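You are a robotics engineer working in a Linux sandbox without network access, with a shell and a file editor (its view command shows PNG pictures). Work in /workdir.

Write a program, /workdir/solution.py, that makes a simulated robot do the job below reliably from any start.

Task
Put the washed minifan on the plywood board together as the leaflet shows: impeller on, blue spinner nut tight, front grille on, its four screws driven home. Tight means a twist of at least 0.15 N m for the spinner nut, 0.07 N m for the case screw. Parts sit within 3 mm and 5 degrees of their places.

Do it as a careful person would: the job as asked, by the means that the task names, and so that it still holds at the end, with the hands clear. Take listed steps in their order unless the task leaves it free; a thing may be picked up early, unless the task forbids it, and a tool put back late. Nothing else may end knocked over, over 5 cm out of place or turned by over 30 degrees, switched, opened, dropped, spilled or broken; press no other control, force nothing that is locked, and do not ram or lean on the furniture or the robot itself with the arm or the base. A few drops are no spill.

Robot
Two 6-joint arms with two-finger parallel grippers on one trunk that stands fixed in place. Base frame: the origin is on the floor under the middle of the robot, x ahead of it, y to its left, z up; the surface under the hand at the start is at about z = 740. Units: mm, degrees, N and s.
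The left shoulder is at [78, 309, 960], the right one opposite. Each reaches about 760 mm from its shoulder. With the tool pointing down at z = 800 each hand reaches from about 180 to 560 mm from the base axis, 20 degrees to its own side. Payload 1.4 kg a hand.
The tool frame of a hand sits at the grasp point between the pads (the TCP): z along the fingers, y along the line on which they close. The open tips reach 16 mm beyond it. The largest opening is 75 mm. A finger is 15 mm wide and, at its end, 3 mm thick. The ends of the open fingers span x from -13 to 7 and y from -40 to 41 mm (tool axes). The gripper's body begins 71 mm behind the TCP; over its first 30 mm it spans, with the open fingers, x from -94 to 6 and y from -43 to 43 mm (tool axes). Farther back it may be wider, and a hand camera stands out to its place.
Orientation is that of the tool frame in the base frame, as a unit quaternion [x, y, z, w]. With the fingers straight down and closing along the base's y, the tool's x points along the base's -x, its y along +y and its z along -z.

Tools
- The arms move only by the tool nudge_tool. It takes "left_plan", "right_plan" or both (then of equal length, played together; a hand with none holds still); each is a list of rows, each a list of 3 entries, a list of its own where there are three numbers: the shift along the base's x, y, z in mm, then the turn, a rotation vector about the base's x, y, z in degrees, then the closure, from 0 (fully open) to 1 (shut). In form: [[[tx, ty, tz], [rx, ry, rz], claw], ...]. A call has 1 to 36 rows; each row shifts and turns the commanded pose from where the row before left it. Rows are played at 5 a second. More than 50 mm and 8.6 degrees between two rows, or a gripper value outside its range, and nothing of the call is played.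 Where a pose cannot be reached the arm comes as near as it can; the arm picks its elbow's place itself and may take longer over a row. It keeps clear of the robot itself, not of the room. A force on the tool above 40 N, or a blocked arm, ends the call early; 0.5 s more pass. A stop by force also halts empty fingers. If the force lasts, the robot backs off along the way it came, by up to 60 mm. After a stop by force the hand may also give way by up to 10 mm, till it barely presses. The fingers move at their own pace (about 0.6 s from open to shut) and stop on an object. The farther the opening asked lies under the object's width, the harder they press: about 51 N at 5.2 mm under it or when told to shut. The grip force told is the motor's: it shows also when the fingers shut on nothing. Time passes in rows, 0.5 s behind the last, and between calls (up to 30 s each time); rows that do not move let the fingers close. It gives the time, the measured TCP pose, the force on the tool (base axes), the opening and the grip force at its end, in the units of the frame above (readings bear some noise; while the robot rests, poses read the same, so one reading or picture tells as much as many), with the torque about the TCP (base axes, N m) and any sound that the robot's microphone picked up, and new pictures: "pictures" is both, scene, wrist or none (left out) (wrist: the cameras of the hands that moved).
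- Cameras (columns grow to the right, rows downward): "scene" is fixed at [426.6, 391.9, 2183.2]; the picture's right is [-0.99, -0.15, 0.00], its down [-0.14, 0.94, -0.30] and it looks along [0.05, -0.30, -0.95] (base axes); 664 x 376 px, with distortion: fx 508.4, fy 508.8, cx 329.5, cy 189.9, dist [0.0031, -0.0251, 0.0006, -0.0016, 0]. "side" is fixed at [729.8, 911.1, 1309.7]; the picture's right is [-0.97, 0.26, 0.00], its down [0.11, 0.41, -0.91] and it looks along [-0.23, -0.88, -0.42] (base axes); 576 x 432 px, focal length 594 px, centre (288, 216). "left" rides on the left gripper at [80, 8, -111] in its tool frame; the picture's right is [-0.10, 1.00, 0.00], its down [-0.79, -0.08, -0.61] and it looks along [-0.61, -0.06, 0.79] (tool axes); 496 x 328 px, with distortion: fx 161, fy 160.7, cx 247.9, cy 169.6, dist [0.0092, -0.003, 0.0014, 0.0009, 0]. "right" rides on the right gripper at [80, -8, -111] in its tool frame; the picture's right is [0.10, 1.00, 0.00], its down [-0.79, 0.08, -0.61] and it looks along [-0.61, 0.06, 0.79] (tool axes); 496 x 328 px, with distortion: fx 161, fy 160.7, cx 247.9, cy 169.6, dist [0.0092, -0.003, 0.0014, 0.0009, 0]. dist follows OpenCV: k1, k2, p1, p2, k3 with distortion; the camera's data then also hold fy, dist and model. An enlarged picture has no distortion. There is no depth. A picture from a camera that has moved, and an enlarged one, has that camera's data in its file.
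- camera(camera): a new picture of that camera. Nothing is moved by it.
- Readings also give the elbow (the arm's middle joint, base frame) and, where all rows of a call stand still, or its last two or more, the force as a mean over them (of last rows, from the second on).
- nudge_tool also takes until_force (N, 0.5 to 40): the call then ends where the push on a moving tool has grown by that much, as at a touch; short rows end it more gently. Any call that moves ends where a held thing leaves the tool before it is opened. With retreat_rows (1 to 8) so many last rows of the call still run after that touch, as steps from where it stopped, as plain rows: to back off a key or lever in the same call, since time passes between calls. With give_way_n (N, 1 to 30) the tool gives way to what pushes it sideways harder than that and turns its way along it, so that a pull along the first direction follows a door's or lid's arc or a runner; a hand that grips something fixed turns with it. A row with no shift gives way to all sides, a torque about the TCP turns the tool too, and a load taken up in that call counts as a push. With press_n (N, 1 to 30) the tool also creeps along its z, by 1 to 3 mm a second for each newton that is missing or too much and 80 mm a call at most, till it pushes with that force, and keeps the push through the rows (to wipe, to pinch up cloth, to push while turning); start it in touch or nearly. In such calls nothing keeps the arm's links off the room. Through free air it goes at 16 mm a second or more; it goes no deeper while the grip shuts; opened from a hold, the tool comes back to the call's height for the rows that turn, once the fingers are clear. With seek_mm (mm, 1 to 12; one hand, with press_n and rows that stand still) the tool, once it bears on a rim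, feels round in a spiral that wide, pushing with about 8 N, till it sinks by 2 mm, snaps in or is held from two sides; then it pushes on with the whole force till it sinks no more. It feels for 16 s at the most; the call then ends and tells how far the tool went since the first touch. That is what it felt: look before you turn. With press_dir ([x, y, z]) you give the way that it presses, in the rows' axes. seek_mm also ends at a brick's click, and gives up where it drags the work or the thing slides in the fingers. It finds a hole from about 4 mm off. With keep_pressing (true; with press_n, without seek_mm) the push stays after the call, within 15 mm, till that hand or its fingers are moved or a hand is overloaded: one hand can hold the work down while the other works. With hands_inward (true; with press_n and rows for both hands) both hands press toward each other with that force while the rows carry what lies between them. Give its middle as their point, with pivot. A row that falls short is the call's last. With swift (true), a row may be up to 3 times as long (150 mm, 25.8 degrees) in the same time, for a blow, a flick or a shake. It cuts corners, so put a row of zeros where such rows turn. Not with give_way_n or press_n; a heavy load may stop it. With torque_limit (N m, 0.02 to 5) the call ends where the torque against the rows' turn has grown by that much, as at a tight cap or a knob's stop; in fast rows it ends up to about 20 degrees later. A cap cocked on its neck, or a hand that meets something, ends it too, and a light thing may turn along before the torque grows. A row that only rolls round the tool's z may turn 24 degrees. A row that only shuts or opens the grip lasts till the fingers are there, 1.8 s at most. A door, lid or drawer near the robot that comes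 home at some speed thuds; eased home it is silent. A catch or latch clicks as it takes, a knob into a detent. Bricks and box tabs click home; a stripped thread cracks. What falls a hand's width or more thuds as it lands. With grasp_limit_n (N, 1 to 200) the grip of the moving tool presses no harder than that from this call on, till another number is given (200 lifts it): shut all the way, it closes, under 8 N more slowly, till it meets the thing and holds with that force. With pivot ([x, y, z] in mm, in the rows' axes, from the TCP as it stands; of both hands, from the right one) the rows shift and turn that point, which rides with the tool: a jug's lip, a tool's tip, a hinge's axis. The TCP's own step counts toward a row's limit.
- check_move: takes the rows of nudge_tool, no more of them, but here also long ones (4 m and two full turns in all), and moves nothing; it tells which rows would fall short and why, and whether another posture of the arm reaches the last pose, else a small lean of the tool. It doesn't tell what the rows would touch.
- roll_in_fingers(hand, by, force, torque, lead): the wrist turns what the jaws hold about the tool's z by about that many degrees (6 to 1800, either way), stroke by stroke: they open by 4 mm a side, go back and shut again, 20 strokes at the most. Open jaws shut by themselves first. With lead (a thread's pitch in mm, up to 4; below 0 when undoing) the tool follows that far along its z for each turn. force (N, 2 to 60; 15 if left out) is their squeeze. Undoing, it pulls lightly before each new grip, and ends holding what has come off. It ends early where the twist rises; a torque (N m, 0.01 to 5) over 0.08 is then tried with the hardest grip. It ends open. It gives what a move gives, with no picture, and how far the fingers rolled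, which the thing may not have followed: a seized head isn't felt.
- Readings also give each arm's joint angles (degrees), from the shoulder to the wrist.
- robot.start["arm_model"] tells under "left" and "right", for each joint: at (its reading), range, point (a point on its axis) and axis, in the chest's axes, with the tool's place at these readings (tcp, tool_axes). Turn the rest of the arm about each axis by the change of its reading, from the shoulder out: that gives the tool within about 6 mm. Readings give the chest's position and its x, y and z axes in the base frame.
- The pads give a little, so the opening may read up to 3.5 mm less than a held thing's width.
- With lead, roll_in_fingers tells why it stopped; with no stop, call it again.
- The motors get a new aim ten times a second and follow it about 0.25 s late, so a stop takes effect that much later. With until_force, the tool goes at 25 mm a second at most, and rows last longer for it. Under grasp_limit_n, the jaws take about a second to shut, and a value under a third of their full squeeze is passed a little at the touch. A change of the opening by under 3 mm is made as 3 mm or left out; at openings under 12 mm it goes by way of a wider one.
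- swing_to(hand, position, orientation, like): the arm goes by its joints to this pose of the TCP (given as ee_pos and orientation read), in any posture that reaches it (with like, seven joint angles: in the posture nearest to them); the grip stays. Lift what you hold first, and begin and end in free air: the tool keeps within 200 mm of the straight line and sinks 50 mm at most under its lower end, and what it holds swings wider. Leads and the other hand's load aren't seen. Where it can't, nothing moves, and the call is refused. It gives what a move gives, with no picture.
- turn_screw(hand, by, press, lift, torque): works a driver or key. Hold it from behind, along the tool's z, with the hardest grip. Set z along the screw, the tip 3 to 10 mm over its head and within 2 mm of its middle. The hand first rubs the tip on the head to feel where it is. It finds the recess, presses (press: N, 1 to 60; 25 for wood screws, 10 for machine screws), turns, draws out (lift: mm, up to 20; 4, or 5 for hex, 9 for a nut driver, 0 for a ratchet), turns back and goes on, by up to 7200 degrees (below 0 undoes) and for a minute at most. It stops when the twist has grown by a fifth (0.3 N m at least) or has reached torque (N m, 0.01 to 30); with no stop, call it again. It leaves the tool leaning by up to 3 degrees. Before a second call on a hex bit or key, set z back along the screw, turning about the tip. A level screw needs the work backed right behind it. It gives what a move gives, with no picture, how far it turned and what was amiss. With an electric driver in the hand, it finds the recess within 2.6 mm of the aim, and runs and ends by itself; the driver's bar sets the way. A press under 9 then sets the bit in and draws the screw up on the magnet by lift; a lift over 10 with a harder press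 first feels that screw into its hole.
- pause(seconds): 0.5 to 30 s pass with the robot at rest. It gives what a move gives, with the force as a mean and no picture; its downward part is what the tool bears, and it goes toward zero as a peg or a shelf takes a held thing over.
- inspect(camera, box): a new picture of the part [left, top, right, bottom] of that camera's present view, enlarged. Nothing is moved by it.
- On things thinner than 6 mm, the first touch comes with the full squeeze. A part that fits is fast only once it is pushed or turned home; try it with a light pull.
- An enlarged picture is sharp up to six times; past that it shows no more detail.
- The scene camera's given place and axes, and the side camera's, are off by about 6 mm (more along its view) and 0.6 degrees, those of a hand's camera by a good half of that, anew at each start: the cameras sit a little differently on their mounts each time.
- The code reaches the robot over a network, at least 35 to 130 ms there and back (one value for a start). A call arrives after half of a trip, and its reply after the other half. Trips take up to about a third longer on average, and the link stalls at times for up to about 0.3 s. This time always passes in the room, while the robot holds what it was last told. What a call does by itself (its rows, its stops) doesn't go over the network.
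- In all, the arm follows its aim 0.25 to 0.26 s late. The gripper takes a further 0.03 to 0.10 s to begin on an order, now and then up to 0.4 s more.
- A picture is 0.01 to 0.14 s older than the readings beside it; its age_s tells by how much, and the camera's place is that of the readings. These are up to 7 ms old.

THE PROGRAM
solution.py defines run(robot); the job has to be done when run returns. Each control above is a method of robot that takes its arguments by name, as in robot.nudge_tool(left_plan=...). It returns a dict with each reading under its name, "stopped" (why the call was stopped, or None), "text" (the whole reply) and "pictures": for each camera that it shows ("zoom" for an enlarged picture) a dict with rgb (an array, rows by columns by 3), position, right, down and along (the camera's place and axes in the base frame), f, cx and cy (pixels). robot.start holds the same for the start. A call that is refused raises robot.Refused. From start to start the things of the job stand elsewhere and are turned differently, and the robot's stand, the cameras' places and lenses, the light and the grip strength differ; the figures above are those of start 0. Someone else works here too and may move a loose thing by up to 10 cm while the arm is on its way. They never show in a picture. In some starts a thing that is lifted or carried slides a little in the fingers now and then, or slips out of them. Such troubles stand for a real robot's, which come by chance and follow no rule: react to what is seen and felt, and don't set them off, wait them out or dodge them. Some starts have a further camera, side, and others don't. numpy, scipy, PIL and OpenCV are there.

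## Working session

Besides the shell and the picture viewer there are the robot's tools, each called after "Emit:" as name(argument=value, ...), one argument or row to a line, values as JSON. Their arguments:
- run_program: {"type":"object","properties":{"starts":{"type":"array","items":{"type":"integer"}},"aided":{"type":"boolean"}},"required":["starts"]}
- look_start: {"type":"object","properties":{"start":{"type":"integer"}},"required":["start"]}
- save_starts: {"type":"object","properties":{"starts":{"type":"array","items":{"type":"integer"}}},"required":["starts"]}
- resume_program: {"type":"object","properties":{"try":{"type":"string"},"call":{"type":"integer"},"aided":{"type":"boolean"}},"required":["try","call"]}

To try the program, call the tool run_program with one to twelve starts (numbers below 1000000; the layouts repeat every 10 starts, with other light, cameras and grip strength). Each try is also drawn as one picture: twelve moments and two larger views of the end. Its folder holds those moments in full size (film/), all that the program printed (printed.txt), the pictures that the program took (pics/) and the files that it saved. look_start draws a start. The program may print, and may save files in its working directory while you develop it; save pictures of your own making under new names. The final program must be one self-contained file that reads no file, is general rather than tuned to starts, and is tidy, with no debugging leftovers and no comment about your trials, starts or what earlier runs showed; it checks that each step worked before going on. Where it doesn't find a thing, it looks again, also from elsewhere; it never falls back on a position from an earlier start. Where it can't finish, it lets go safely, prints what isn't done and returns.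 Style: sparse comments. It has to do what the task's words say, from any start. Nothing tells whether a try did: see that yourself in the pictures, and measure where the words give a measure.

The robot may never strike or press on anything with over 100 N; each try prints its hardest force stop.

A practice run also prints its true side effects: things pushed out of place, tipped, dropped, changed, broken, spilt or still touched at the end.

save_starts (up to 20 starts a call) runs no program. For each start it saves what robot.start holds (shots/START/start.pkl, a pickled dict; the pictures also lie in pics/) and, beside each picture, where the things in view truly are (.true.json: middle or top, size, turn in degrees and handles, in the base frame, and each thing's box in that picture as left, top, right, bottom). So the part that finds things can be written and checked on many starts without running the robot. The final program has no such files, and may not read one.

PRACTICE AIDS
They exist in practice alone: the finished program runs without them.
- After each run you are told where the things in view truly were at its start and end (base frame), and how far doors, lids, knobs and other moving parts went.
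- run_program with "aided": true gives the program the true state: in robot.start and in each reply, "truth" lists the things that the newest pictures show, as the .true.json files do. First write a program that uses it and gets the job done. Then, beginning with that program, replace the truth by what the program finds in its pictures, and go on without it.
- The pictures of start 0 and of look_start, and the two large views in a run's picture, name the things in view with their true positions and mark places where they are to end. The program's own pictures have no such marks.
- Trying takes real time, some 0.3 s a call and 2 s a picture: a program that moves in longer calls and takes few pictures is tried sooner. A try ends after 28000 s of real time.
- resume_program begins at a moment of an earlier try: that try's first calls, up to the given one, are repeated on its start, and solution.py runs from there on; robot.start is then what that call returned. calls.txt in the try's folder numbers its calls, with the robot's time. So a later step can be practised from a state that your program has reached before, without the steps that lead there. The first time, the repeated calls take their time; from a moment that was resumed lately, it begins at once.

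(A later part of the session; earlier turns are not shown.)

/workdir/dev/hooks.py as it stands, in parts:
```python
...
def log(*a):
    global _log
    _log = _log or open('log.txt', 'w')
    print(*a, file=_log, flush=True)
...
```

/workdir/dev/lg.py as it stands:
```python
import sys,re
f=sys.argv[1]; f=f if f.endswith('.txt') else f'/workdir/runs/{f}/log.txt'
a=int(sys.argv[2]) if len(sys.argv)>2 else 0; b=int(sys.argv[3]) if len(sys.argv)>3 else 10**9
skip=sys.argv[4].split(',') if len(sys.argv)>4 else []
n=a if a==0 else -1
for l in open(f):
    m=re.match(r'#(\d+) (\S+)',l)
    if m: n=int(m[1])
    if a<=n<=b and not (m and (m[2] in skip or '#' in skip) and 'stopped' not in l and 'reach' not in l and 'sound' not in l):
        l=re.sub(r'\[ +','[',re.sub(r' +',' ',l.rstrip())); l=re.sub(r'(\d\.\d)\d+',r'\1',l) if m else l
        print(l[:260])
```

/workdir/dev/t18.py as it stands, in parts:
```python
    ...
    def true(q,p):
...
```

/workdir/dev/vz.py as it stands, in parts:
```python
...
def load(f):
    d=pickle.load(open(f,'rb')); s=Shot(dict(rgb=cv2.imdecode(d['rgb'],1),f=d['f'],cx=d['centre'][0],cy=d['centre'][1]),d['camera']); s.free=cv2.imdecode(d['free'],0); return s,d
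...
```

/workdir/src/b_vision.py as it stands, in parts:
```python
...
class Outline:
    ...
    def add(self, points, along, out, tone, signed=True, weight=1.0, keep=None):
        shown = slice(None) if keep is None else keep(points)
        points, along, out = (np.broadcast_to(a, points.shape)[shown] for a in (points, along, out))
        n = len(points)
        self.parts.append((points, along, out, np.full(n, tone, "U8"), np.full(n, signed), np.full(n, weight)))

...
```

View /workdir/start0/pics/000_scene.png

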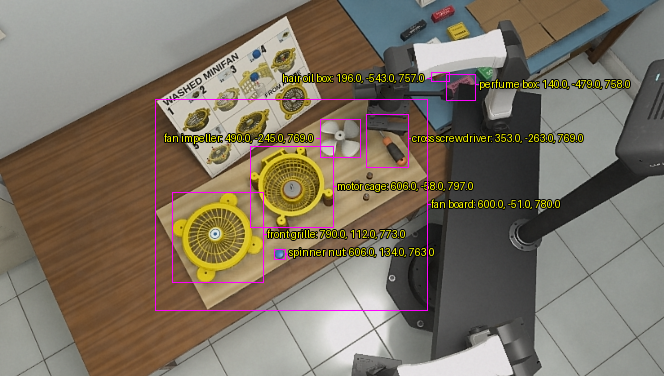

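```bash
cd /workdir && python3 dev/lg.py 025_start1 0 400 '#' | cut -c1-200 | head -120
```

```text
 f001_cage score 0.38 n 382 off [6.15 -48.13 -97.71 -5.45 13.2 13.36] 1.0s
 f002_cage score 0.51 n 382 off [24.71 -15.74 -38.74 3.94 7.13 12.44] 1.2s
 f003_cage score 0.46 n 388 off [22.62 -29.97 -48.05 8.58 3.6 -9.15] 1.3s
 f004_cage score 0.59 n 371 off [-1.22 -2.75 -26.44 -0.31 4.91 -13.99] 1.3s
 f005_cage score 0.81 n 371 off [-2.95 -1.52 -25.66 2.94 4.04 10.14] 1.2s
 f006_cage score 0.82 n 371 off [-3.32 0.15 -25.66 3.92 3.13 -19.82] 1.0s
 f007_open_fingers score 0.92 n 112 off [-2.26 -1.17 -0.25 0.04 -0.12 0.02] 0.4s
 f008_cage score 0.86 n 362 off [0.76 -1.05 2.07 -0.11 0.1 0.02] 2.7s
 f009_cage score 0.85 n 351 off [-0.13 -0.38 -0.57 0.11 -0.25 0.14] 3.3s
 f010_cage score 0.86 n 377 off [-0.28 -2.81 -1.87 -0.17 -0.13 0.02] 3.2s
board [600.39 -25.18 840.96] -138.0957044572147 [0.35 0.19 0.09 -4.69 -1.26 -2.58 0.97 -1.18 1.58] ([598.0, -26.0, 780.0], -138.0)
way [80. -40. 0.]
 f011_holders score 0.73 n 110 off [0.42 -1.91 -0. -0.05 -0.28 0.04] 0.5s
 f012_holders score 0.79 n 111 off [-0.45 -2.49 0. -0.02 -0.32 0.1 ] 0.2s
 f013_cage score 0.83 n 359 off [1.21 2.11 0.07 -0.06 -0.24 -0.41] 1.0s
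again [10. 0. 0.] [519.25 -42.17 841.01] -137.00280322029022 ([517.0, -43.0, 780.0], -138.0)
 f014_open_fingers score 0.90 n 106 off [0.86 -2.79 -4.33 -0.13 -0.13 0.23] 0.2s
 f015_cage score 0.87 n 359 off [2.41 7.32 2.77 1.67 1.05 -1.91] 1.5s
 f016_cage score 0.80 n 361 off [-0.79 -0.28 2.08 0.03 -0.08 0.01] 1.0s
 f017_cage score 0.81 n 379 off [-1.64 1.02 0.84 -0.1 -0.01 0.34] 0.8s
board [520.25 -44.08 840.96] -137.82908279461822 [-0.03 0.23 0.56 0.59 -0.28 -1.28 -0.83 0.53 1.55]
CHECKPOINT ready 43
 f018_impeller score 0.95 n 80 off [8.24 12.44 0.44 0.06 0.14 -0. ] 0.1s
 f019_impeller score 0.87 n 80 off [1.16 0.69 0.51 -0.02 -0.12 0. ] 0.1s
 f020_impeller score 0.81 n 80 off [0.33 0.14 -0.48 -0.04 0.04 0. ] 0.1s
 f021_impeller score 0.76 n 48 off [0.35 -0.48 0.64 0.15 0.34 -0. ] 0.1s
 f022_cage score 0.69 n 300 off [-1.13 -0.11 1.94 0.28 0.22 0.01] 0.4s
 f023_cage score 0.81 n 327 off [0.51 -1.65 -0.24 0.05 -0.17 0.04] 0.6s
 f024_impeller score 0.75 n 80 off [0.24 -0.17 2.56 -0.05 0.06 -0. ] 0.1s
 TRUE fan impeller [518.0, -43.0, 815.0] -117.0 0 [800.0, 830.0]
CHECKPOINT imp 74
 f025_nut score 0.68 n 87 off [-2.74 0.06 0.69 -0.01 -0.55 -0. ] 0.1s
 f026_nut score 0.75 n 90 off [-1.17 1.26 0.07 0.27 0.25 -0. ] 0.1s
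 f027_nut score 0.72 n 84 off [-0.17 -0.55 -0.78 0.09 0.37 0. ] 0.1s
 f028_nut score 0.70 n 55 off [1.23 0.3 0.6 0.33 0.52 0. ] 0.1s
 f029_cage score 0.70 n 274 off [0.62 -1.08 0.88 -0.07 -0.15 0.07] 0.2s
 f030_nut score 0.68 n 54 off [0.19 -0.01 -0.08 0.03 0.32 -0. ] 0.1s
 f031_cage score 0.69 n 277 off [-0.35 -0.92 1.1 -0.07 0. 0.16] 0.3s
 f032_nut score 0.68 n 55 off [0.36 -0.15 -0.08 -0.77 0.36 -0. ] 0.1s
 f033_cage score 0.68 n 277 off [-0.09 -0.7 0.09 -0.06 -0.01 0.12] 0.2s
 f034_nut score 0.68 n 55 off [-0.08 0.06 -0.02 0.37 0.63 -0. ] 0.1s
 f035_cage score 0.69 n 279 off [1.85 -0.1 0.96 0.02 -0. 0.09] 0.2s
#217 run_nut_down t352.9 l at [9.2 -10.7 12.5] err [0. 0. 0.] [-0. -0. 0.] F [-2. 1.6 -2.1] M [0.0, -0.0, -0.0] gap 26.9 31.6 stopped in row 4 (left hand): the torque grew by the amount asked; the com
 f036_cage score 0.87 n 338 off [1.32 -0.1 -1.09 -0.01 0.01 -0.64] 0.5s
 f037_nut score 0.84 n 90 off [0.11 -2.6 3.76 0.51 0.17 -0. ] 0.1s
nut sits [0.11 -2.6 3.76 0.51 0.17 -0. ]
 TRUE fan impeller [517.0, -43.0, 815.0] -118.0 0 [800.0, 830.0]
 TRUE spinner nut [517.0, -43.0, 839.0] 64.0 0 [830.0, 849.0]
CHECKPOINT nut 231
 f038_grille score 0.70 n 346 off [9.25 0.07 0.49 0.32 0.17 -7.57] 0.2s
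 f039_grille score 0.86 n 346 off [7.97 -4.44 0.56 0.38 -0.01 -9.98] 0.2s
 f040_grille score 0.71 n 350 off [4.69 -7.8 0.62 0.4 -0.25 -12.39] 0.2s
 f041_grille score 0.82 n 249 off [-0.59 -0.51 1.36 -0.13 -0.24 0.24] 0.1s
 f042_grille score 0.72 n 225 off [-0.33 -0.73 0.66 -0.09 -0.05 -0.1 ] 0.1s
 f043_grille score 0.63 n 232 off [-0.13 0.01 0.04 0.09 -0.04 0.13] 0.1s
 f044_cage score 0.29 n 272 off [-0.39 -0.47 0.9 0.37 -0.06 -0.03] 0.2s
 f045_grille score 0.83 n 350 off [-0.83 1.41 -0.34 0.09 0.04 -0.31] 0.3s
grille [-0.83 1.41 -0.34 0.09 0.04 -0.31]
 TRUE front grille [518.0, -44.0, 854.0] -138.0 0 [834.0, 873.0]
 TRUE motor cage [523.0, -50.0, 797.0] -138.0 0 [754.0, 841.0]
CHECKPOINT grille 258
 f046_grille score 0.87 n 363 off [1.17 2.61 0.03 -0.05 0.02 -0.44] 0.3s
HOLE [-76.1 76.1 0. ]
 f047_screw_in_holder score 0.58 n 95 off [0.07 -2.42 2.22 -0.02 -0.24 0. ] 0.1s
 f048_screw_in_holder score 0.62 n 100 off [-0.16 -0.85 -0.14 -0.16 0.24 0. ] 0.1s
 f049_screw score 0.72 n 54 off [0.52 0.02 -0.4 1.31 -0.91 -0. ] 0.1s
 f050_grille score 0.91 n 128 off [0.09 1.95 1.66 0.22 0.15 -0.2 ] 0.1s
 TRUE front grille [518.0, -44.0, 854.0] -138.0 0 [834.0, 873.0]
 TRUE case screw [625.0, -49.0, 846.0] -146.0 0 [837.0, 855.0]
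 TRUE case screw [304.0, -69.0, 773.0] -138.0 0 [764.0, 782.0]
 TRUE case screw [304.0, -136.0, 773.0] -138.0 0 [764.0, 782.0]
 TRUE case screw [270.0, -99.0, 773.0] -138.0 0 [764.0, 782.0]
HOLE [-76.1 -76.1 0. ]
 f051_screw_in_holder score 0.71 n 95 off [-0.07 -2.94 2.46 -0.2 -0.06 -0. ] 0.1s
 f052_screw_in_holder score 0.72 n 96 off [0.1 -0.87 -0.04 -0.06 0.12 -0. ] 0.1s
 f053_screw score 0.73 n 59 off [0.76 -0.06 -0.53 -3.31 -0.48 0.01] 0.1s
 f054_grille score 0.86 n 153 off [-0.25 0.04 0.93 -0.09 0.11 -0.31] 0.1s
 TRUE front grille [517.0, -43.0, 854.0] -137.0 0 [834.0, 873.0]
 TRUE case screw [624.0, -47.0, 846.0] -145.0 0 [837.0, 855.0]
 TRUE case screw [522.0, 65.0, 846.0] -54.0 0 [837.0, 855.0]
 TRUE case screw [304.0, -136.0, 773.0] -138.0 0 [764.0, 782.0]
 TRUE case screw [270.0, -99.0, 773.0] -138.0 0 [764.0, 782.0]
HOLE [76.1 76.1 0. ]
 f055_screw_in_holder score 0.67 n 95 off [0.65 -1.4 1.13 -0.46 -0.34 -0. ] 0.1s
 f056_screw_in_holder score 0.71 n 95 off [-0.04 -0.62 0.41 0.1 0.12 -0. ] 0.1s
 f057_screw score 0.79 n 59 off [0.4 -0.01 0.32 -1.25 -0.14 0. ] 0.1s
 f058_grille score 0.89 n 255 off [0.9 -0.95 -1.07 0.16 -0.08 0.24] 0.1s
 TRUE front grille [517.0, -42.0, 854.0] -138.0 0 [834.0, 873.0]
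 TRUE case screw [625.0, -47.0, 846.0] -145.0 0 [837.0, 855.0]
 TRUE case screw [522.0, 65.0, 846.0] -54.0 0 [837.0, 855.0]
 TRUE case screw [516.0, -151.0, 848.0] -165.0 0 [839.0, 858.0]
 TRUE case screw [270.0, -99.0, 773.0] -138.0 0 [764.0, 782.0]
HOLE [76.1 -76.1 0. ]
 f059_screw_in_holder score 0.70 n 94 off [-0.42 -1.33 1.36 -0.26 -0.16 0. ] 0.1s
 f060_screw_in_holder score 0.80 n 95 off [0.36 -0.64 0.29 -0.11 0.09 -0. ] 0.1s
 f061_screw score 0.71 n 50 off [0.64 0.05 0.06 -3.47 -0.52 0.01] 0.1s
 f062_grille score 0.85 n 215 off [0.39 -1.11 -0.67 -0.31 -0.01 -0.32] 0.1s
 TRUE front grille [519.0, -44.0, 854.0] -138.0 0 [834.0, 873.0]
 TRUE case screw [625.0, -48.0, 846.0] -145.0 0 [837.0, 855.0]
 TRUE case screw [523.0, 64.0, 846.0] -54.0 0 [837.0, 855.0]
 TRUE case screw [518.0, -153.0, 848.0] -164.0 1 [839.0, 858.0]
 TRUE case screw [411.0, -39.0, 846.0] -138.0 0 [837.0, 855.0]
CHECKPOINT screws 337
 f063_screwdriver score 0.34 n 140 off [4.47 -2.99 -1.84 -2.99 0.07 0.11] 0.1s
 f064_screwdriver score 0.82 n 138 off [3.99 -2.42 0.41 0.82 -0.4 -0.03] 0.1s
 f065_screwdriver score 0.74 n 112 off [1.78 0.61 -1.76 -0.39 -0.47 -0.01] 0.1s
 f066_screwdriver score 0.72 n 86 off [-0.34 -0.23 0.26 -0.06 -0.21 -0. ] 0.1s
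 f067_screwdriver score 0.75 n 69 off [1.04 -6.03 0.09 -2.1 -0.59 0.09] 0.1s
 f068_screwdriver score 0.37 n 140 off [-3.07 -6.18 -5.48 -2.63 0.07 0.12] 0.1s
 f069_screwdriver score 0.82 n 138 off [4.39 -4.27 1.05 -0.52 -0.46 0.02] 0.1s
 f070_screwdriver score 0.72 n 118 off [0.66 -1.43 3.62 -0.43 -0.24 0.01] 0.1s
 f071_screwdriver score 0.74 n 112 off [0.15 0.45 0.6 -0.01 -0.16 -0.01] 0.1s
held [137.58 -0.73 71.52] [-0.91 0. -0.42]
 f072_screwdriver score 0.80 n 83 off [3.54 -0.55 0.28 -0.05 -1.24 -0.01] 0.1s
 TRUE cross screwdriver [322.0, -260.0, 790.0] -47.0 1 [773.0, 807.0]
CHECKPOINT driver 381
```

```bash
cd /workdir && python3 - <<'E'
import json,glob
fs=sorted(glob.glob('shots/0/**/*.true.json',recursive=True)); print(fs)
seen=set()
for f in fs:
    d=json.load(open(f))
    d=d if isinstance(d,list) else d.get('things',d)
    for t in d:
        k=(t['name'],tuple(t.get('centre',[])))
        if k in seen: continue
        seen.add(k); print({a:b for a,b in t.items() if a not in('box',)})
E
```

```text
['shots/0/pics/000_left.true.json', 'shots/0/pics/000_right.true.json', 'shots/0/pics/000_scene.true.json', 'shots/0/pics/000_side.true.json']
{'name': 'fan impeller', 'centre': [490.0, -245.0, 769.0], 'size': [135.0, 135.0, 30.0], 'yaw': -139.0, 'tilt': 0, 'foot_top_z': [754.0, 784.0]}
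{'name': 'front grille', 'centre': [790.0, 112.0, 773.0], 'size': [203.0, 203.0, 39.0], 'yaw': -139.0, 'tilt': 0, 'foot_top_z': [754.0, 793.0]}
{'name': 'spinner nut', 'centre': [606.0, 134.0, 763.0], 'size': [28.0, 27.0, 19.0], 'yaw': -139.0, 'tilt': 0, 'foot_top_z': [754.0, 773.0]}
{'name': 'case screw', 'centre': [386.0, -70.0, 773.0], 'size': [9.0, 9.0, 19.0], 'yaw': -139.0, 'tilt': 0, 'foot_top_z': [764.0, 782.0]}
{'name': 'case screw', 'centre': [384.0, -138.0, 773.0], 'size': [9.0, 9.0, 19.0], 'yaw': -139.0, 'tilt': 0, 'foot_top_z': [764.0, 782.0]}
{'name': 'case screw', 'centre': [352.0, -100.0, 773.0], 'size': [9.0, 9.0, 19.0], 'yaw': -139.0, 'tilt': 0, 'foot_top_z': [764.0, 782.0]}
{'name': 'cross screwdriver', 'centre': [353.0, -263.0, 769.0], 'size': [204.0, 34.0, 31.0], 'yaw': -49.0, 'tilt': 0, 'foot_top_z': [754.0, 785.0], 'handles': [[317.0, -220.0, 769.0]]}
{'name': 'motor cage', 'centre': [606.0, -58.0, 797.0], 'size': [184.0, 201.0, 87.0], 'yaw': -139.0, 'tilt': 0, 'foot_top_z': [754.0, 841.0]}
{'name': 'fan board', 'centre': [600.0, -51.0, 780.0], 'size': [740.0, 330.0, 81.0], 'yaw': -139.0, 'tilt': 0, 'foot_top_z': [740.0, 821.0]}
{'name': 'perfume box', 'centre': [140.0, -479.0, 758.0], 'size': [85.0, 36.0, 36.0], 'yaw': -142.0, 'tilt': 0, 'foot_top_z': [740.0, 776.0]}
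{'name': 'hair oil box', 'centre': [196.0, -543.0, 757.0], 'size': [90.0, 34.0, 34.0], 'yaw': -137.0, 'tilt': 0, 'foot_top_z': [740.0, 774.0]}
```

```bash
cd /workdir && python3 dev/lg.py 025_start1 258 340 | cut -c1-210
```

```text
#258 travel t406.1 l at [-183.9 -498.5 171.0] err [-0.9 1.0 -0.5] [-0.1 0.3 -0.2] F [0.6 1. 0.5] M [-0.0, -0.0, 0.0] gap 65.8 0.0
CHECKPOINT grille 258
#260 travel t410.9 r at [39.7 -16.7 140.2] err [-0.1 1.5 0.2] [-0.1 0.0 -0.0] F [-3. -1.9 -1.1] M [-0.0, -0.0, 0.0] gap 56.0 0.1
 f046_grille score 0.87 n 363 off [1.17 2.61 0.03 -0.05 0.02 -0.44] 0.3s
HOLE [-76.1 76.1 0. ]
#263 travel t416.3 r at [181.1 -76.4 -15.1] err [-0.3 -0.9 -0.4] [-0.0 0.0 0.0] F [0.3 0.1 1.4] M [0.0, 0.0, 0.0] gap 22.8 0.1
 f047_screw_in_holder score 0.58 n 95 off [0.07 -2.42 2.22 -0.02 -0.24 0. ] 0.1s
#265 take t418.4 r at [181.5 -77.9 -47.6] err [-0.0 -1.7 -0.1] [-0.0 0.2 0.1] F [0.1 -0.6 1. ] M [0.0, 0.0, -0.0] gap 22.8 0.1
#266 settle t419.3 r at [180.9 -79.3 -48.0] err [-0.4 -0.3 -0.5] [-0.0 0.2 0.1] F [0. -0.6 0.9] M [-0.0, 0.0, 0.0] gap 22.8 0.1
 f048_screw_in_holder score 0.62 n 100 off [-0.16 -0.85 -0.14 -0.16 0.24 0. ] 0.1s
#268 take t420.9 r at [179.8 -78.9 -47.6] err [0.6 0.0 -0.2] [0.0 0.0 -0. ] F [0.1 -0.6 -0.8] M [0.0, 0.0, 0.0] gap 7.7 41.5
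#269 take t422.6 r at [179. -78.1 -22.6] err [1.1 0.0 -0.0] [0.0 -0.2 -0.1] F [0.9 2. -0.4] M [0.0, -0.0, 0.0] gap 7.7 40.9
#270 travel t429.3 r at [-67.9 72.1 49.4] err [-1.8 0.0 0.4] [-0.3 -0.0 0.0] F [3.6 2.6 0.6] M [0.0, 0.0, -0.0] gap 7.7 40.8
 f049_screw score 0.72 n 54 off [0.52 0.02 -0.4 1.31 -0.91 -0. ] 0.1s
 f050_grille score 0.91 n 128 off [0.09 1.95 1.66 0.22 0.15 -0.2 ] 0.1s
#273 settle t430.9 r at [-69.2 76.2 41.1] err [0.3 -0.7 1. ] [-0.1 -0.0 -0.0] F [1.3 1.1 0.6] M [0.0, 0.0, -0.0] gap 7.7 41.4
#274 settle t431.8 r at [-69.2 74.8 38.2 ] err [-0.4 0.1 -2. ] [-0.0 0.0 0. ] F [-2.7 -1. -0.2] M [0.0, -0.0, 0.0] gap 7.7 41.1
#275 settle t432.8 r at [-71.2 76.3 41.9] err [1.7 0.5 1.8 ] [0.3 -0.2 0.1 ] F [5.9 1.9 1.2] M [-0.0, 0.0, -0.0] gap 7.7 41.4
#276 settle t433.7 r at [-68.7 74.3 37.3] err [-1.1 0.2 -2.8 ] [0.1 0.3 0.2] F [-2.1 -1.7 -0.7] M [0.0, -0.0, -0.0] gap 7.7 40.8
#277 settle t434.5 r at [-70.5 76.5 42.9] err [1.5 -0.1 2.7 ] [0.0 -0.3 -0.2] F [-4.4 -3.2 -0.7] M [0.0, 0.0, 0.0] gap 7.7 41.3
#278 set_on t436.8 r at [-69.4 75.1 30.9] err [-0.2 0.1 2.7] [-0. -0.0 -0.2] F [-6.6 -2.9 -0.7] M [0.0, 0.0, -0.0] gap 7.7 41.2
#279 relax t437.6 r at [-70.3 75.6 33.3] err [0.9 0.3 2.4] [0.0 -0.2 -0. ] F [-2.6 -0.2 -0.2] M [0.0, -0.0, -0.0] gap 7.7 41.5
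#280 let_go t438.6 r at [-70.2 76.2 34.1] err [1.1 -0.2 3.3] [0.0 -0.2 -0.3] F [-2.7 -1. -0.1] M [0.0, 0.0, -0.0] gap 13.6 0.1
#281 let_go t440.7 r at [-71.5 76.9 82.7] err [0.9 0.4 3.6] [0.0 -0.3 -0.3] F [-1. -0.4 -0.7] M [0.0, -0.0, 0.0] gap 13.6 0.1
 TRUE front grille [518.0, -44.0, 854.0] -138.0 0 [834.0, 873.0]
 TRUE case screw [625.0, -49.0, 846.0] -146.0 0 [837.0, 855.0]
 TRUE case screw [304.0, -69.0, 773.0] -138.0 0 [764.0, 782.0]
 TRUE case screw [304.0, -136.0, 773.0] -138.0 0 [764.0, 782.0]
 TRUE case screw [270.0, -99.0, 773.0] -138.0 0 [764.0, 782.0]
HOLE [-76.1 -76.1 0. ]
#284 travel t445.9 r at [180.8 -126.2 -14.9] err [-1.3 -0.7 -0.7] [0.0 0.1 -0.2] F [-0.3 0.9 0.6] M [-0.0, 0.0, -0.0] gap 22.8 0.0
 f051_screw_in_holder score 0.71 n 95 off [-0.07 -2.94 2.46 -0.2 -0.06 -0. ] 0.1s
#286 take t448.0 r at [180.8 -129.2 -47.2] err [-1.3 -0.7 -0.4] [0.1 0.3 -0.0] F [0.8 -0.2 -0.2] M [-0.0, -0.0, 0.0] gap 22.8 0.1
#287 settle t448.8 r at [179.8 -128.7 -47.4] err [-0.2 -0.4 -0.7] [-0. 0.0 -0.0] F [-0.2 -0.1 -0.2] M [0.0, 0.0, -0.0] gap 22.8 0.1
 f052_screw_in_holder score 0.72 n 96 off [0.1 -0.87 -0.04 -0.06 0.12 -0. ] 0.1s
#289 take t450.5 r at [178.6 -128.1 -46.5] err [1.0 -0.0 0.1] [-0.1 -0.0 -0.0] F [0.1 0.4 1. ] M [-0.0, 0.0, 0.0] gap 8.0 42.1
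#290 take t452.8 r at [177.9 -127.9 -23.0] err [0.5 0.2 -1.4 ] [-0.3 0.1 0.0] F [0.1 0.5 -1.9] M [0.0, 0.0, 0.0] gap 8.0 30.6
#291 travel t459.0 r at [-69.7 -77.4 50.2] err [-0.8 0.1 1.1] [-0.0 -0.0 0.0] F [1.1 0.5 0.9] M [0.0, 0.0, -0.0] gap 8.0 30.8
 f053_screw score 0.73 n 59 off [0.76 -0.06 -0.53 -3.31 -0.48 0.01] 0.1s
 f054_grille score 0.86 n 153 off [-0.25 0.04 0.93 -0.09 0.11 -0.31] 0.1s
#294 settle t460.6 r at [-71.0 -76.1 40.3 ] err [0.2 -0.5 0.6] [0.4 0.1 -0.3] F [0.6 0.1 0.5] M [0.0, 0.0, 0.0] gap 8.0 31.3
#295 settle t461.4 r at [-71.7 -76.7 39.1] err [0.1 0.3 -0.4] [0.0 0. 0.0] F [0.4 0.2 -0.1] M [0.0, 0.0, -0.0] gap 8.0 30.2
#296 set_on t463.7 r at [-72.3 -77.3 28.0] err [0.0 1.1 0.5] [0.0 0. 0.2 ] F [1.5 0. 2.4] M [-0.0, 0.0, -0.0] gap 8.0 30.8
#297 relax t464.5 r at [-72.3 -77.8 28.1] err [-0.2 0.4 -0. ] [0.0 -0.1 -0.0] F [-1.6 -1.5 -0.6] M [-0.0, 0.0, -0.0] gap 8.0 30.1
#298 let_go t465.8 r at [-72.8 -78.1 27.5] err [-0.1 1. -0.6] [-0.0 -0.1 0.3] F [-2.1 -1.4 -0.7] M [0.0, 0.0, 0.0] gap 12.9 0.0
#299 let_go t467.6 r at [-73.7 -78.7 72.2] err [0.3 0.9 -0.3] [-0.0 -0.2 -0.0] F [-3.3 -1.4 -1.3] M [0.0, 0.0, 0.0] gap 12.9 0.0
 TRUE front grille [517.0, -43.0, 854.0] -137.0 0 [834.0, 873.0]
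 TRUE case screw [624.0, -47.0, 846.0] -145.0 0 [837.0, 855.0]
 TRUE case screw [522.0, 65.0, 846.0] -54.0 0 [837.0, 855.0]
 TRUE case screw [304.0, -136.0, 773.0] -138.0 0 [764.0, 782.0]
 TRUE case screw [270.0, -99.0, 773.0] -138.0 0 [764.0, 782.0]
HOLE [76.1 76.1 0. ]
#302 travel t472.4 r at [221.1 -74.8 -14.4] err [0.5 -1.2 -0.4] [-0.2 -0.3 0.4] F [-1.1 0.2 -0.5] M [0.0, 0.0, 0.0] gap 22.0 0.0
 f055_screw_in_holder score 0.67 n 95 off [0.65 -1.4 1.13 -0.46 -0.34 -0. ] 0.1s
#304 take t474.5 r at [221.9 -75.9 -48.4] err [0.7 -1.5 -0.5] [-0.2 -0.3 0.4] F [-0.2 0.5 0.4] M [-0.0, -0.0, 0.0] gap 22.0 0.1
#305 settle t475.3 r at [221.9 -78.0 -48.8 ] err [-0.6 -0.0 -0.8] [0.1 0.0 -0.0] F [1. -0.2 0.8] M [-0.0, -0.0, 0.0] gap 22.0 0.0
#306 settle t476.2 r at [220.4 -77.4 -47.6] err [0.8 0.5 0.2] [0.1 -0.0 0.1 ] F [-0.7 -1.1 -0.2] M [-0.0, 0.0, 0.0] gap 22.0 0.0
#307 settle t477.0 r at [221.4 -77.6 -48.0] err [-0.0 0.0 -0.0] [-0.0 0.1 -0.0] F [0.1 1.1 -0.5] M [0.0, -0.0, -0.0] gap 22.0 0.0
 f056_screw_in_holder score 0.71 n 95 off [-0.04 -0.62 0.41 0.1 0.12 -0. ] 0.1s
#309 take t478.7 r at [221.4 -77.3 -48.1] err [0.1 -0.1 -0.1] [-0.0 0.1 -0.0] F [0.3 -0.3 0. ] M [0.0, -0.0, 0.0] gap 7.7 41.9
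#310 take t480.3 r at [221.7 -77.1 -24.1] err [-0.0 -0.3 -0.9] [-0. -0. 0.1] F [0.5 -0.1 -1.4] M [0.0, 0.0, 0.0] gap 7.7 41.8
#311 travel t485.9 r at [77.5 75.2 48.6] err [-1.1 -0.1 -0.3] [-0.1 0.5 -0.1 ] F [3.7 2.2 -0.2] M [-0.0, 0.0, 0.0] gap 8.0 31.6
 f057_screw score 0.79 n 59 off [0.4 -0.01 0.32 -1.25 -0.14 0. ] 0.1s
 f058_grille score 0.89 n 255 off [0.9 -0.95 -1.07 0.16 -0.08 0.24] 0.1s
#314 settle t487.5 r at [76.2 74.6 37.5] err [-0. 0.5 0.2] [0.1 0.0 -0.2] F [3.6 0.5 0. ] M [0.0, 0.0, 0.0] gap 8.0 31.8
#315 set_on t489.7 r at [76. 74.8 26.6] err [0.2 0.6 1.3] [0.3 -0.0 -0.2] F [-0.1 -0.1 -0.2] M [0.0, 0.0, 0.0] gap 8.0 31.7
#316 relax t490.6 r at [75.9 75.1 27.0] err [0.1 -0.1 0.5] [0.2 0.1 -0.1 ] F [5.3 2. 0. ] M [-0.0, 0.0, -0.0] gap 8.0 31.8
#317 let_go t491.9 r at [76.4 75.7 26.6] err [0.5 -1. -0.2] [-0.2 -0.2 -0.0] F [2.7 0.1 0.9] M [-0.0, 0.0, 0.0] gap 14.0 0.1
#318 let_go t493.8 r at [75.2 76.7 72.1] err [1.3 -0.0 0.5] [0.0 -0.2 -0. ] F [-5. -1.9 -0.1] M [-0.0, -0.0, 0.0] gap 14.0 0.1
 TRUE front grille [517.0, -42.0, 854.0] -138.0 0 [834.0, 873.0]
 TRUE case screw [625.0, -47.0, 846.0] -145.0 0 [837.0, 855.0]
 TRUE case screw [522.0, 65.0, 846.0] -54.0 0 [837.0, 855.0]
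 TRUE case screw [516.0, -151.0, 848.0] -165.0 0 [839.0, 858.0]
 TRUE case screw [270.0, -99.0, 773.0] -138.0 0 [764.0, 782.0]
HOLE [76.1 -76.1 0. ]
#321 travel t497.9 r at [220.7 -127.2 -13.7 ] err [-0.7 0.7 0.2] [0.1 -0.3 -0.3] F [-0.1 0.9 -0.3] M [0.0, 0.0, 0.0] gap 22.8 0.1
 f059_screw_in_holder score 0.70 n 94 off [-0.42 -1.33 1.36 -0.26 -0.16 0. ] 0.1s
#323 take t500.0 r at [220.8 -128.2 -46.5] err [-0.8 0.2 1.0] [0.1 -0.1 -0.3] F [-0.6 0.6 0.5] M [-0.0, 0.0, -0.0] gap 22.8 0.1
#324 settle t500.9 r at [220.8 -127.3 -48.3] err [-0.3 -0.3 -0.5] [0.0 0.2 0.1] F [-0.8 -0.7 0.3] M [-0.0, 0.0, 0.0] gap 22.8 0.1
 f060_screw_in_holder score 0.80 n 95 off [0.36 -0.64 0.29 -0.11 0.09 -0. ] 0.1s
#326 take t502.5 r at [220.4 -127.5 -48.2] err [-0.1 0.0 -0.4] [0.1 0.3 0.1] F [-0.1 0.6 3.1] M [0.0, 0.0, -0.0] gap 8.0 41.0
#327 take t504.2 r at [220.7 -126.5 -25.2] err [0.3 -0.8 -1.9] [0.0 0.3 0.1] F [-0.1 0.8 -1.4] M [-0.0, -0.0, 0.0] gap 8.0 30.6
#328 travel t508.5 r at [76.4 -77.6 51.5] err [-0.4 1.3 2.5] [0.0 -0.2 0.0] F [0. 0.3 0.7] M [0.0, 0.0, 0.0] gap 8.0 30.4
 f061_screw score 0.71 n 50 off [0.64 0.05 0.06 -3.47 -0.52 0.01] 0.1s
 f062_grille score 0.85 n 215 off [0.39 -1.11 -0.67 -0.31 -0.01 -0.32] 0.1s
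#331 settle t510.1 r at [77.2 -76.8 36.0] err [-0.0 -1.2 -1.4] [0.2 0.1 0. ] F [1.3 1.7 0.2] M [-0.0, -0.0, -0.0] gap 8.0 30.2
#332 settle t510.9 r at [75.9 -77.9 38.2] err [0.1 0.3 0.6] [-0.2 -0.2 0.2] F [-1.8 -1.3 0.7] M [0.0, 0.0, -0.0] gap 8.0 29.9
#333 set_on t513.4 r at [76.8 -78.5 28.0] err [-0.9 0.1 2.5] [-0.3 -0. 0.2] F [0.6 1.3 2.4] M [0.0, -0.0, 0.0] gap 8.0 30.2
#334 relax t514.2 r at [76.7 -78.9 28.3] err [-0.1 0.3 0.4] [-0.2 0.1 -0.0] F [-2. -2.4 -0.4] M [0.0, -0.0, 0.0] gap 8.0 30.5
#335 let_go t515.2 r at [77.5 -79.6 28.5] err [-1.2 0.3 0.5] [-0.3 -0.1 0.0] F [0.7 1.4 0.2] M [0.0, 0.0, -0.0] gap 12.9 0.2
#336 let_go t517.1 r at [76.5 -80.0 71.9] err [0.6 0.8 -1.5] [-0.3 0. 0.2] F [-0.1 0.2 -0.3] M [0.0, -0.0, 0.0] gap 12.9 0.1
 TRUE front grille [519.0, -44.0, 854.0] -138.0 0 [834.0, 873.0]
 TRUE case screw [625.0, -48.0, 846.0] -145.0 0 [837.0, 855.0]
 TRUE case screw [523.0, 64.0, 846.0] -54.0 0 [837.0, 855.0]
 TRUE case screw [518.0, -153.0, 848.0] -164.0 1 [839.0, 858.0]
 TRUE case screw [411.0, -39.0, 846.0] -138.0 0 [837.0, 855.0]
CHECKPOINT screws 337
#339 travel t520.5 r at [241.5 -38.5 163.7] err [0.6 -0.9 1.1] [-0.1 -0.4 0.0] F [0.9 1.2 0.3] M [-0.0, -0.0, -0.0] gap 74.9 0.0
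```

```bash
cd /workdir && python3 - <<'E'
import re,numpy as np
for s in range(10):
    L=open(f'runs/025_start{s}/log.txt').read().split('\n')
    g=None;out=[]
    cur=None
    for l in L:
        if l.startswith('HOLE'): cur=np.array([float(x) for x in re.findall(r'-?\d+\.?\d*',l)][:2]); done=False
        m=re.match(r'\s+TRUE front grille \[(.*?)\] (\S+)',l)
        if m: g=(np.array([float(x) for x in m[1].split(',')]),float(m[2]))
        m=re.match(r'\s+TRUE case screw \[(.*?)\] (\S+) (\S+)',l)
        if m and cur is not None and not done:
            p=np.array([float(x) for x in m[1].split(',')]); a=np.radians(g[1]); R=np.array([[np.cos(a),-np.sin(a)],[np.sin(a),np.cos(a)]])
            d=R.T@(p[:2]-g[0][:2])-cur
            if np.hypot(*d)<25: out.append((tuple(np.sign(cur).astype(int)),np.round(d,1).tolist(),p[2],m[3])); done=True
        if 'FAILED' in l or 'Failed' in l: out.append(l)
    print(s,out)
    print('   ',[ (l.split()[1],l.split()[2]) for l in L if l.startswith('CHECKPOINT')], [l for l in L if l.startswith('#')][-1][:60])
E
```

```text
0 []
    [('ready', '44')] #142 travel t196.9 r at [-79.77   1.99  94.6 ] err [-0.83 -1
1 [((np.int64(-1), np.int64(1)), [-0.1, -0.8], np.float64(846.0), '0'), ((np.int64(-1), np.int64(-1)), [-1.2, 0.5], np.float64(846.0), '0'), ((np.int64(1), np.int64(1)), [-2.4, 4.2], np.float64(848.0), '0'), ((np.int64(1), np.int64(-1)), [0.8, 0.1], np.float64(846.0), '0')]
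    [('ready', '43'), ('imp', '74'), ('nut', '231'), ('grille', '258'), ('screws', '337'), ('driver', '381')] #380 take t565.5 r at [291.74 -26.44 -44.96] err [-2.63 -0.7
2 []
    [('ready', '44')] #124 travel t182.0 r at [-174.05   40.95   14.41] err [-0.38
3 []
    [('ready', '44')] #100 travel t149.5 r at [-125.55  -59.77  108.35] err [-2.65
4 []
    [('ready', '43')] #126 travel t177.6 r at [-74.34   7.58  94.04] err [0.78 0.5
5 []
    [('ready', '43'), ('imp', '71')] #271 run_nut_down t511.5 l at [ 20.45 -11.89   7.13] err [-1
6 []
    [('ready', '44')] #114 travel t174.0 r at [-106.21  -50.93   90.3 ] err [ 0.73
7 []
    [('ready', '43')] #87 set_on t127.4 r at [ 0.79 -2.87 59.66] err [ 0.35  0.12 
8 []
    [('ready', '43')] #137 travel t197.6 r at [-73.27   9.53  88.84] err [-0.67 -2
9 []
    [('ready', '43'), ('imp', '76')] #125 set_on t174.1 l at [ 3.83 -5.69 35.38] err [ 1.47 -0.65
```

```bash
cd /workdir && python3 dev/lg.py 025_start5 71 112 | cut -c1-190; echo ...; python3 dev/lg.py 025_start5 250 260 | cut -c1-190
```

```text
#71 travel t118.8 r at [400.7 149.6 170.7] err [2.2 -1.0 0.5] [-0.2 -0.3 0.0] F [1.7 -0.5 1. ] M [-0.0, 0.0, -0.0] gap 55.9 0.0
CHECKPOINT imp 71
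#73 travel t123.4 l at [-129.6 -131.4 132.7] err [-1.9 -1.2 1.0] [-0.0 0.4 -0.1] F [-2. 1.4 -1.1] M [0.0, -0.0, 0.0] gap 74.9 0.1
#76 travel t125.6 l at [-118.9 -127.3 1.8 ] err [1.4 0.9 -1.0] [0.1 -0.4 0.1] F [1.5 0.1 0.1] M [0.0, 0.0, 0.0] gap 74.9 0.0
 f031_nut score 0.74 n 88 off [-3.28 0.68 1. 0.18 -0.57 -0. ] 0.2s
#79 travel t129.2 l at [-120.1 -146.9 -28.0] err [-0.3 0.1 0.9] [0.0 0.3 0.0] F [0.1 -0.9 1.1] M [0.0, 0.0, 0.0] gap 52.1 0.0
 f032_nut score 0.72 n 90 off [-1.19 1.31 -0.71 0.41 0.3 -0. ] 0.1s
#81 take t131.3 l at [-120.8 -148.1 -64.2] err [-0.4 -0.1 0.5] [0.0 0.3 0.2] F [-0.7 0.1 0.7] M [-0.0, 0.0, 0.0] gap 52.1 0.0
 f033_nut score 0.71 n 79 off [-0.3 -0.58 -0.59 0.02 0.17 -0. ] 0.1s
#83 take t133.2 l at [-121.2 -147.7 -65.0] err [0.1 -0.2 -0.2] [0.0 0.3 0.2] F [0. -0.7 0.6] M [0.0, 0.0, 0.0] gap 26.4 31.9
#84 take t134.8 l at [-120.5 -147.8 -41.5] err [-0.5 -0.3 -1.5] [0.0 0.1 -0.0] F [0.5 0.3 -1.4] M [-0.0, -0.0, -0.0] gap 26.4 32.0
#85 travel t140.3 l at [4.2 -4.3 35.9 ] err [0.5 0.8 0.8] [-0.0 0.3 -0.1] F [4.8 -4.2 0.1] M [0.0, 0.0, 0.0] gap 26.4 31.8
 f034_nut score 0.68 n 56 off [0.02 0.15 0.82 -0.44 0.1 -0. ] 0.1s
 f035_cage score 0.69 n 284 off [1.87 -1.06 1.97 0.15 0.04 -0.05] 0.3s
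#88 settle t141.7 l at [8.4 -7.2 26.2] err [-0.3 0.1 -1.8] [0.0 0.2 -0. ] F [1.1 -0.4 -1.5] M [0.0, 0.0, -0.0] gap 26.4 31.6
#89 settle t142.4 l at [8.1 -6.2 29.8] err [0.5 -0.4 1.6] [-0.1 -0.1 -0.0] F [4.8 -4.2 0.2] M [-0.0, 0.0, -0.0] gap 26.4 31.8
#90 settle t143.2 l at [8.0 -7.1 28.1] err [-0.0 0.3 -0.0] [-0.0 0.0 -0.0] F [4.5 -5.3 -0.1] M [0.0, 0.0, 0.0] gap 26.4 31.7
#91 set_on t145.2 l at [7.5 -6.4 20.1] err [0.7 0.1 3.4] [-0.0 -0.3 0.0] F [-0.5 2. 1.5] M [0.0, 0.0, -0.0] gap 26.4 31.6
#92 run_nut_down t148.2 l at [-0.3 -7.2 23.5] err [0.1 -1.3 4.6] [-0.3 -0.5 0.5] F [3.4 -1.8 1.3] M [-0.0, 0.0, 0.0] gap 26.4 31.2
#93 run_nut_down t149.6 l at [-0.2 -7.4 22.5] err [-0.0 -1.2 3.6] [-0.3 -0.4 0.6] F [0.1 -0.2 -0.8] M [-0.0, 0.0, 0.0] gap 38.4 0.1
#94 run_nut_down t151.4 l at [8.3 -7.8 20.1] err [-0.7 0.7 1.6] [0.0 -0.0 -0.0] F [-3.7 4.8 0.2] M [-0.0, 0.0, -0.0] gap 38.4 0.1
#95 run_nut_down t153.2 l at [7.8 -7.0 19.9] err [0.1 0.4 1.4] [-0.0 -0.4 0.3] F [-3.5 4.1 -0.6] M [-0.0, -0.0, 0.0] gap 0.0 40.9
#96 run_nut_down t156.2 l at [0.4 -8.0 20.6 ] err [-0.9 -1.3 2.0] [-0.3 -0.1 0.3] F [-2.8 0.8 0.1] M [-0.0, 0.0, -0.0] gap 0.0 40.7
#97 run_nut_down t158.1 l at [0.3 -8.0 21.4] err [-0.8 -1.2 2.8] [-0.3 -0.2 0.3] F [-0.3 -0.6 0.7] M [0.0, 0.0, 0.0] gap 37.9 0.1
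#98 run_nut_down t160.0 l at [8.4 -7.4 20.2] err [-0.5 0.3 1.9] [-0.1 -0.6 0.0] F [-2.2 3.2 0.5] M [-0.0, 0.0, -0.0] gap 37.9 0.1
#99 run_nut_down t161.8 l at [8.3 -7.7 18.1] err [-0.6 0.6 -0.0] [-0.0 -0.3 0.3] F [-1.3 2. -0.1] M [0.0, -0.0, -0.0] gap 0.0 31.3
#100 run_nut_down t164.8 l at [-0.8 -7.5 22.0] err [0.3 -0.8 3.6] [-0.2 -0.3 0.4] F [-0.9 -0.2 1.2] M [0.0, -0.0, 0.0] gap 0.0 31.8
#101 run_nut_down t165.8 l at [0.5 -8.7 19.4 ] err [-1.4 -0.8 1.0] [-0.2 -0.0 0.4] F [-3.4 2. -0.3] M [0.0, -0.0, 0.0] gap 37.9 0.1
#102 run_nut_down t167.7 l at [9.1 -7.6 19.1] err [-1.1 0.0 1.1] [-0.0 -0.4 0.0] F [-4.1 4.7 0. ] M [-0.0, 0.0, -0.0] gap 37.9 0.1
#103 run_nut_down t169.5 l at [9.1 -8.2 17.1] err [-1.5 0.4 -0.7] [0.1 -0.3 0.3] F [1.4 -1.5 -0.2] M [0.0, 0.0, -0.0] gap 0.0 0.1
#104 run_nut_down t172.6 l at [0.4 -9.2 18.6] err [-1.7 -0.3 0.5] [-0.2 -0.0 0.4] F [4.3 -2.8 -0.9] M [-0.0, -0.0, 0.0] gap 0.0 0.1
#105 run_nut_down t173.9 l at [11.2 -20.3 15.3] err [-17.2 0.8 -2.1] [0.0 3.9 0.0] F [-3.2 2. 2.7] M [-0.0, -0.0, 0.0] gap 37.7 0.0
#106 run_nut_down t175.9 l at [9.8 -8.5 18.8] err [-2.2 0.2 1.1] [0. -0.4 0.2 ] F [-4.3 4.9 -0.1] M [-0.0, 0.0, -0.0] gap 37.9 0.1
#107 run_nut_down t177.9 l at [9.3 -7.7 18.6] err [-1.3 -0.0 0.9] [-0.1 -0.4 0.2] F [-3.4 4.3 -0.2] M [-0.0, 0.0, -0.0] gap 0.0 0.0
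#108 run_nut_down t180.9 l at [-0.3 -7.9 20.8 ] err [-0.3 -0.8 2.8] [-0.3 -0.5 0.5] F [-4.7 2.6 -0.2] M [0.0, -0.0, 0.0] gap 0.0 0.0
#109 run_nut_down t182.3 l at [-0.0 -7.7 20.2 ] err [-0.3 -1.2 2.3] [-0.2 -0.1 0.5] F [-1.2 1.3 0.7] M [0.0, 0.0, -0.0] gap 37.9 0.2
#110 run_nut_down t184.1 l at [9.7 -7.9 18.0] err [-1.8 -0.1 0.6] [0.2 -0.1 0.1] F [-3.7 4.9 -0.2] M [-0.0, 0.0, -0.0] gap 37.9 0.1
#111 run_nut_down t185.8 l at [9.5 -8.3 16.9] err [-1.9 0.2 -0.4] [0.3 -0.3 0.3] F [0.4 0.9 -0.5] M [-0.0, -0.0, 0.0] gap 0.0 31.5
#112 run_nut_down t188.8 l at [0.0 -7.8 20.9] err [-0.5 -1.1 3.3] [-0.2 -0.4 0.6] F [-1.4 0.9 1.4] M [0.0, -0.0, 0.0] gap 0.0 31.6
...
#250 run_nut_down t469.5 l at [19.4 -11.1 8.2] err [-11.1 -4.1 -4.8] [-0.0 -0.6 0.7] F [-3.8 4.8 0.4] M [-0.0, 0.0, -0.0] gap 37.9 0.0
#251 run_nut_down t471.5 l at [19.0 -10.8 8.3] err [-10.6 -4.1 -4.7] [-0.1 -0.6 0.6] F [-1.9 2.5 -0.4] M [0.0, 0.0, -0.0] gap 0.0 0.0
#252 run_nut_down t474.5 l at [10.7 -13.4 8.7] err [-12.3 -3.9 -4.8] [-0.7 0.2 0.8] F [-6. 2.6 -0.2] M [0.0, -0.0, 0.0] gap 0.0 0.2
#253 run_nut_down t476.3 l at [17.3 -16.8 11.3] err [-19.5 -5.7 -2.0] [-1.3 2.0 0.4] F [-1.3 0.5 1.7] M [-0.0, 0.0, -0.0] gap 37.9 0.0
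#254 run_nut_down t478.1 l at [20.0 -11.9 7.9] err [-12.1 -3.9 -5.1] [0.0 -0.6 0.4] F [-2.8 4.2 0.1] M [-0.0, 0.0, -0.0] gap 37.9 0.0
#255 run_nut_down t480.1 l at [19.8 -11.5 7.2] err [-11.6 -4.1 -5.8] [0.0 -0.7 0.8] F [-1.3 0.9 -0.7] M [-0.0, 0.0, -0.0] gap 0.0 0.1
#256 run_nut_down t483.0 l at [10.5 -13.1 8.0] err [-11.9 -4.0 -5.5] [-0.6 -0.1 1.0] F [-5.7 2.6 0.1] M [-0.0, 0.0, 0.0] gap 0.0 0.1
#257 run_nut_down t484.9 l at [16.9 -17.6 9.2] err [-19.7 -4.9 -4.1] [-1.1 2. 0.6] F [-2. 0.2 1.8] M [0.0, 0.0, 0.0] gap 37.9 0.1
#258 run_nut_down t486.6 l at [19.5 -12. 7.5] err [-11.7 -3.5 -5.5] [-0.0 -0.6 0.7] F [-3.8 3.8 0.2] M [-0.0, 0.0, -0.0] gap 37.9 0.1
#259 run_nut_down t488.4 l at [19.8 -11.2 8.0] err [-11.4 -4.3 -5.0] [-0.1 -0.6 0.6] F [-1.4 2.5 0.8] M [-0.0, 0.0, 0.0] gap 0.0 0.1
#260 run_nut_down t491.4 l at [11.0 -13.6 8.3] err [-12.7 -3.9 -5.2] [-0.4 0.2 1.1] F [-4.2 2.7 1. ] M [-0.0, -0.0, 0.0] gap 0.0 0.0
```

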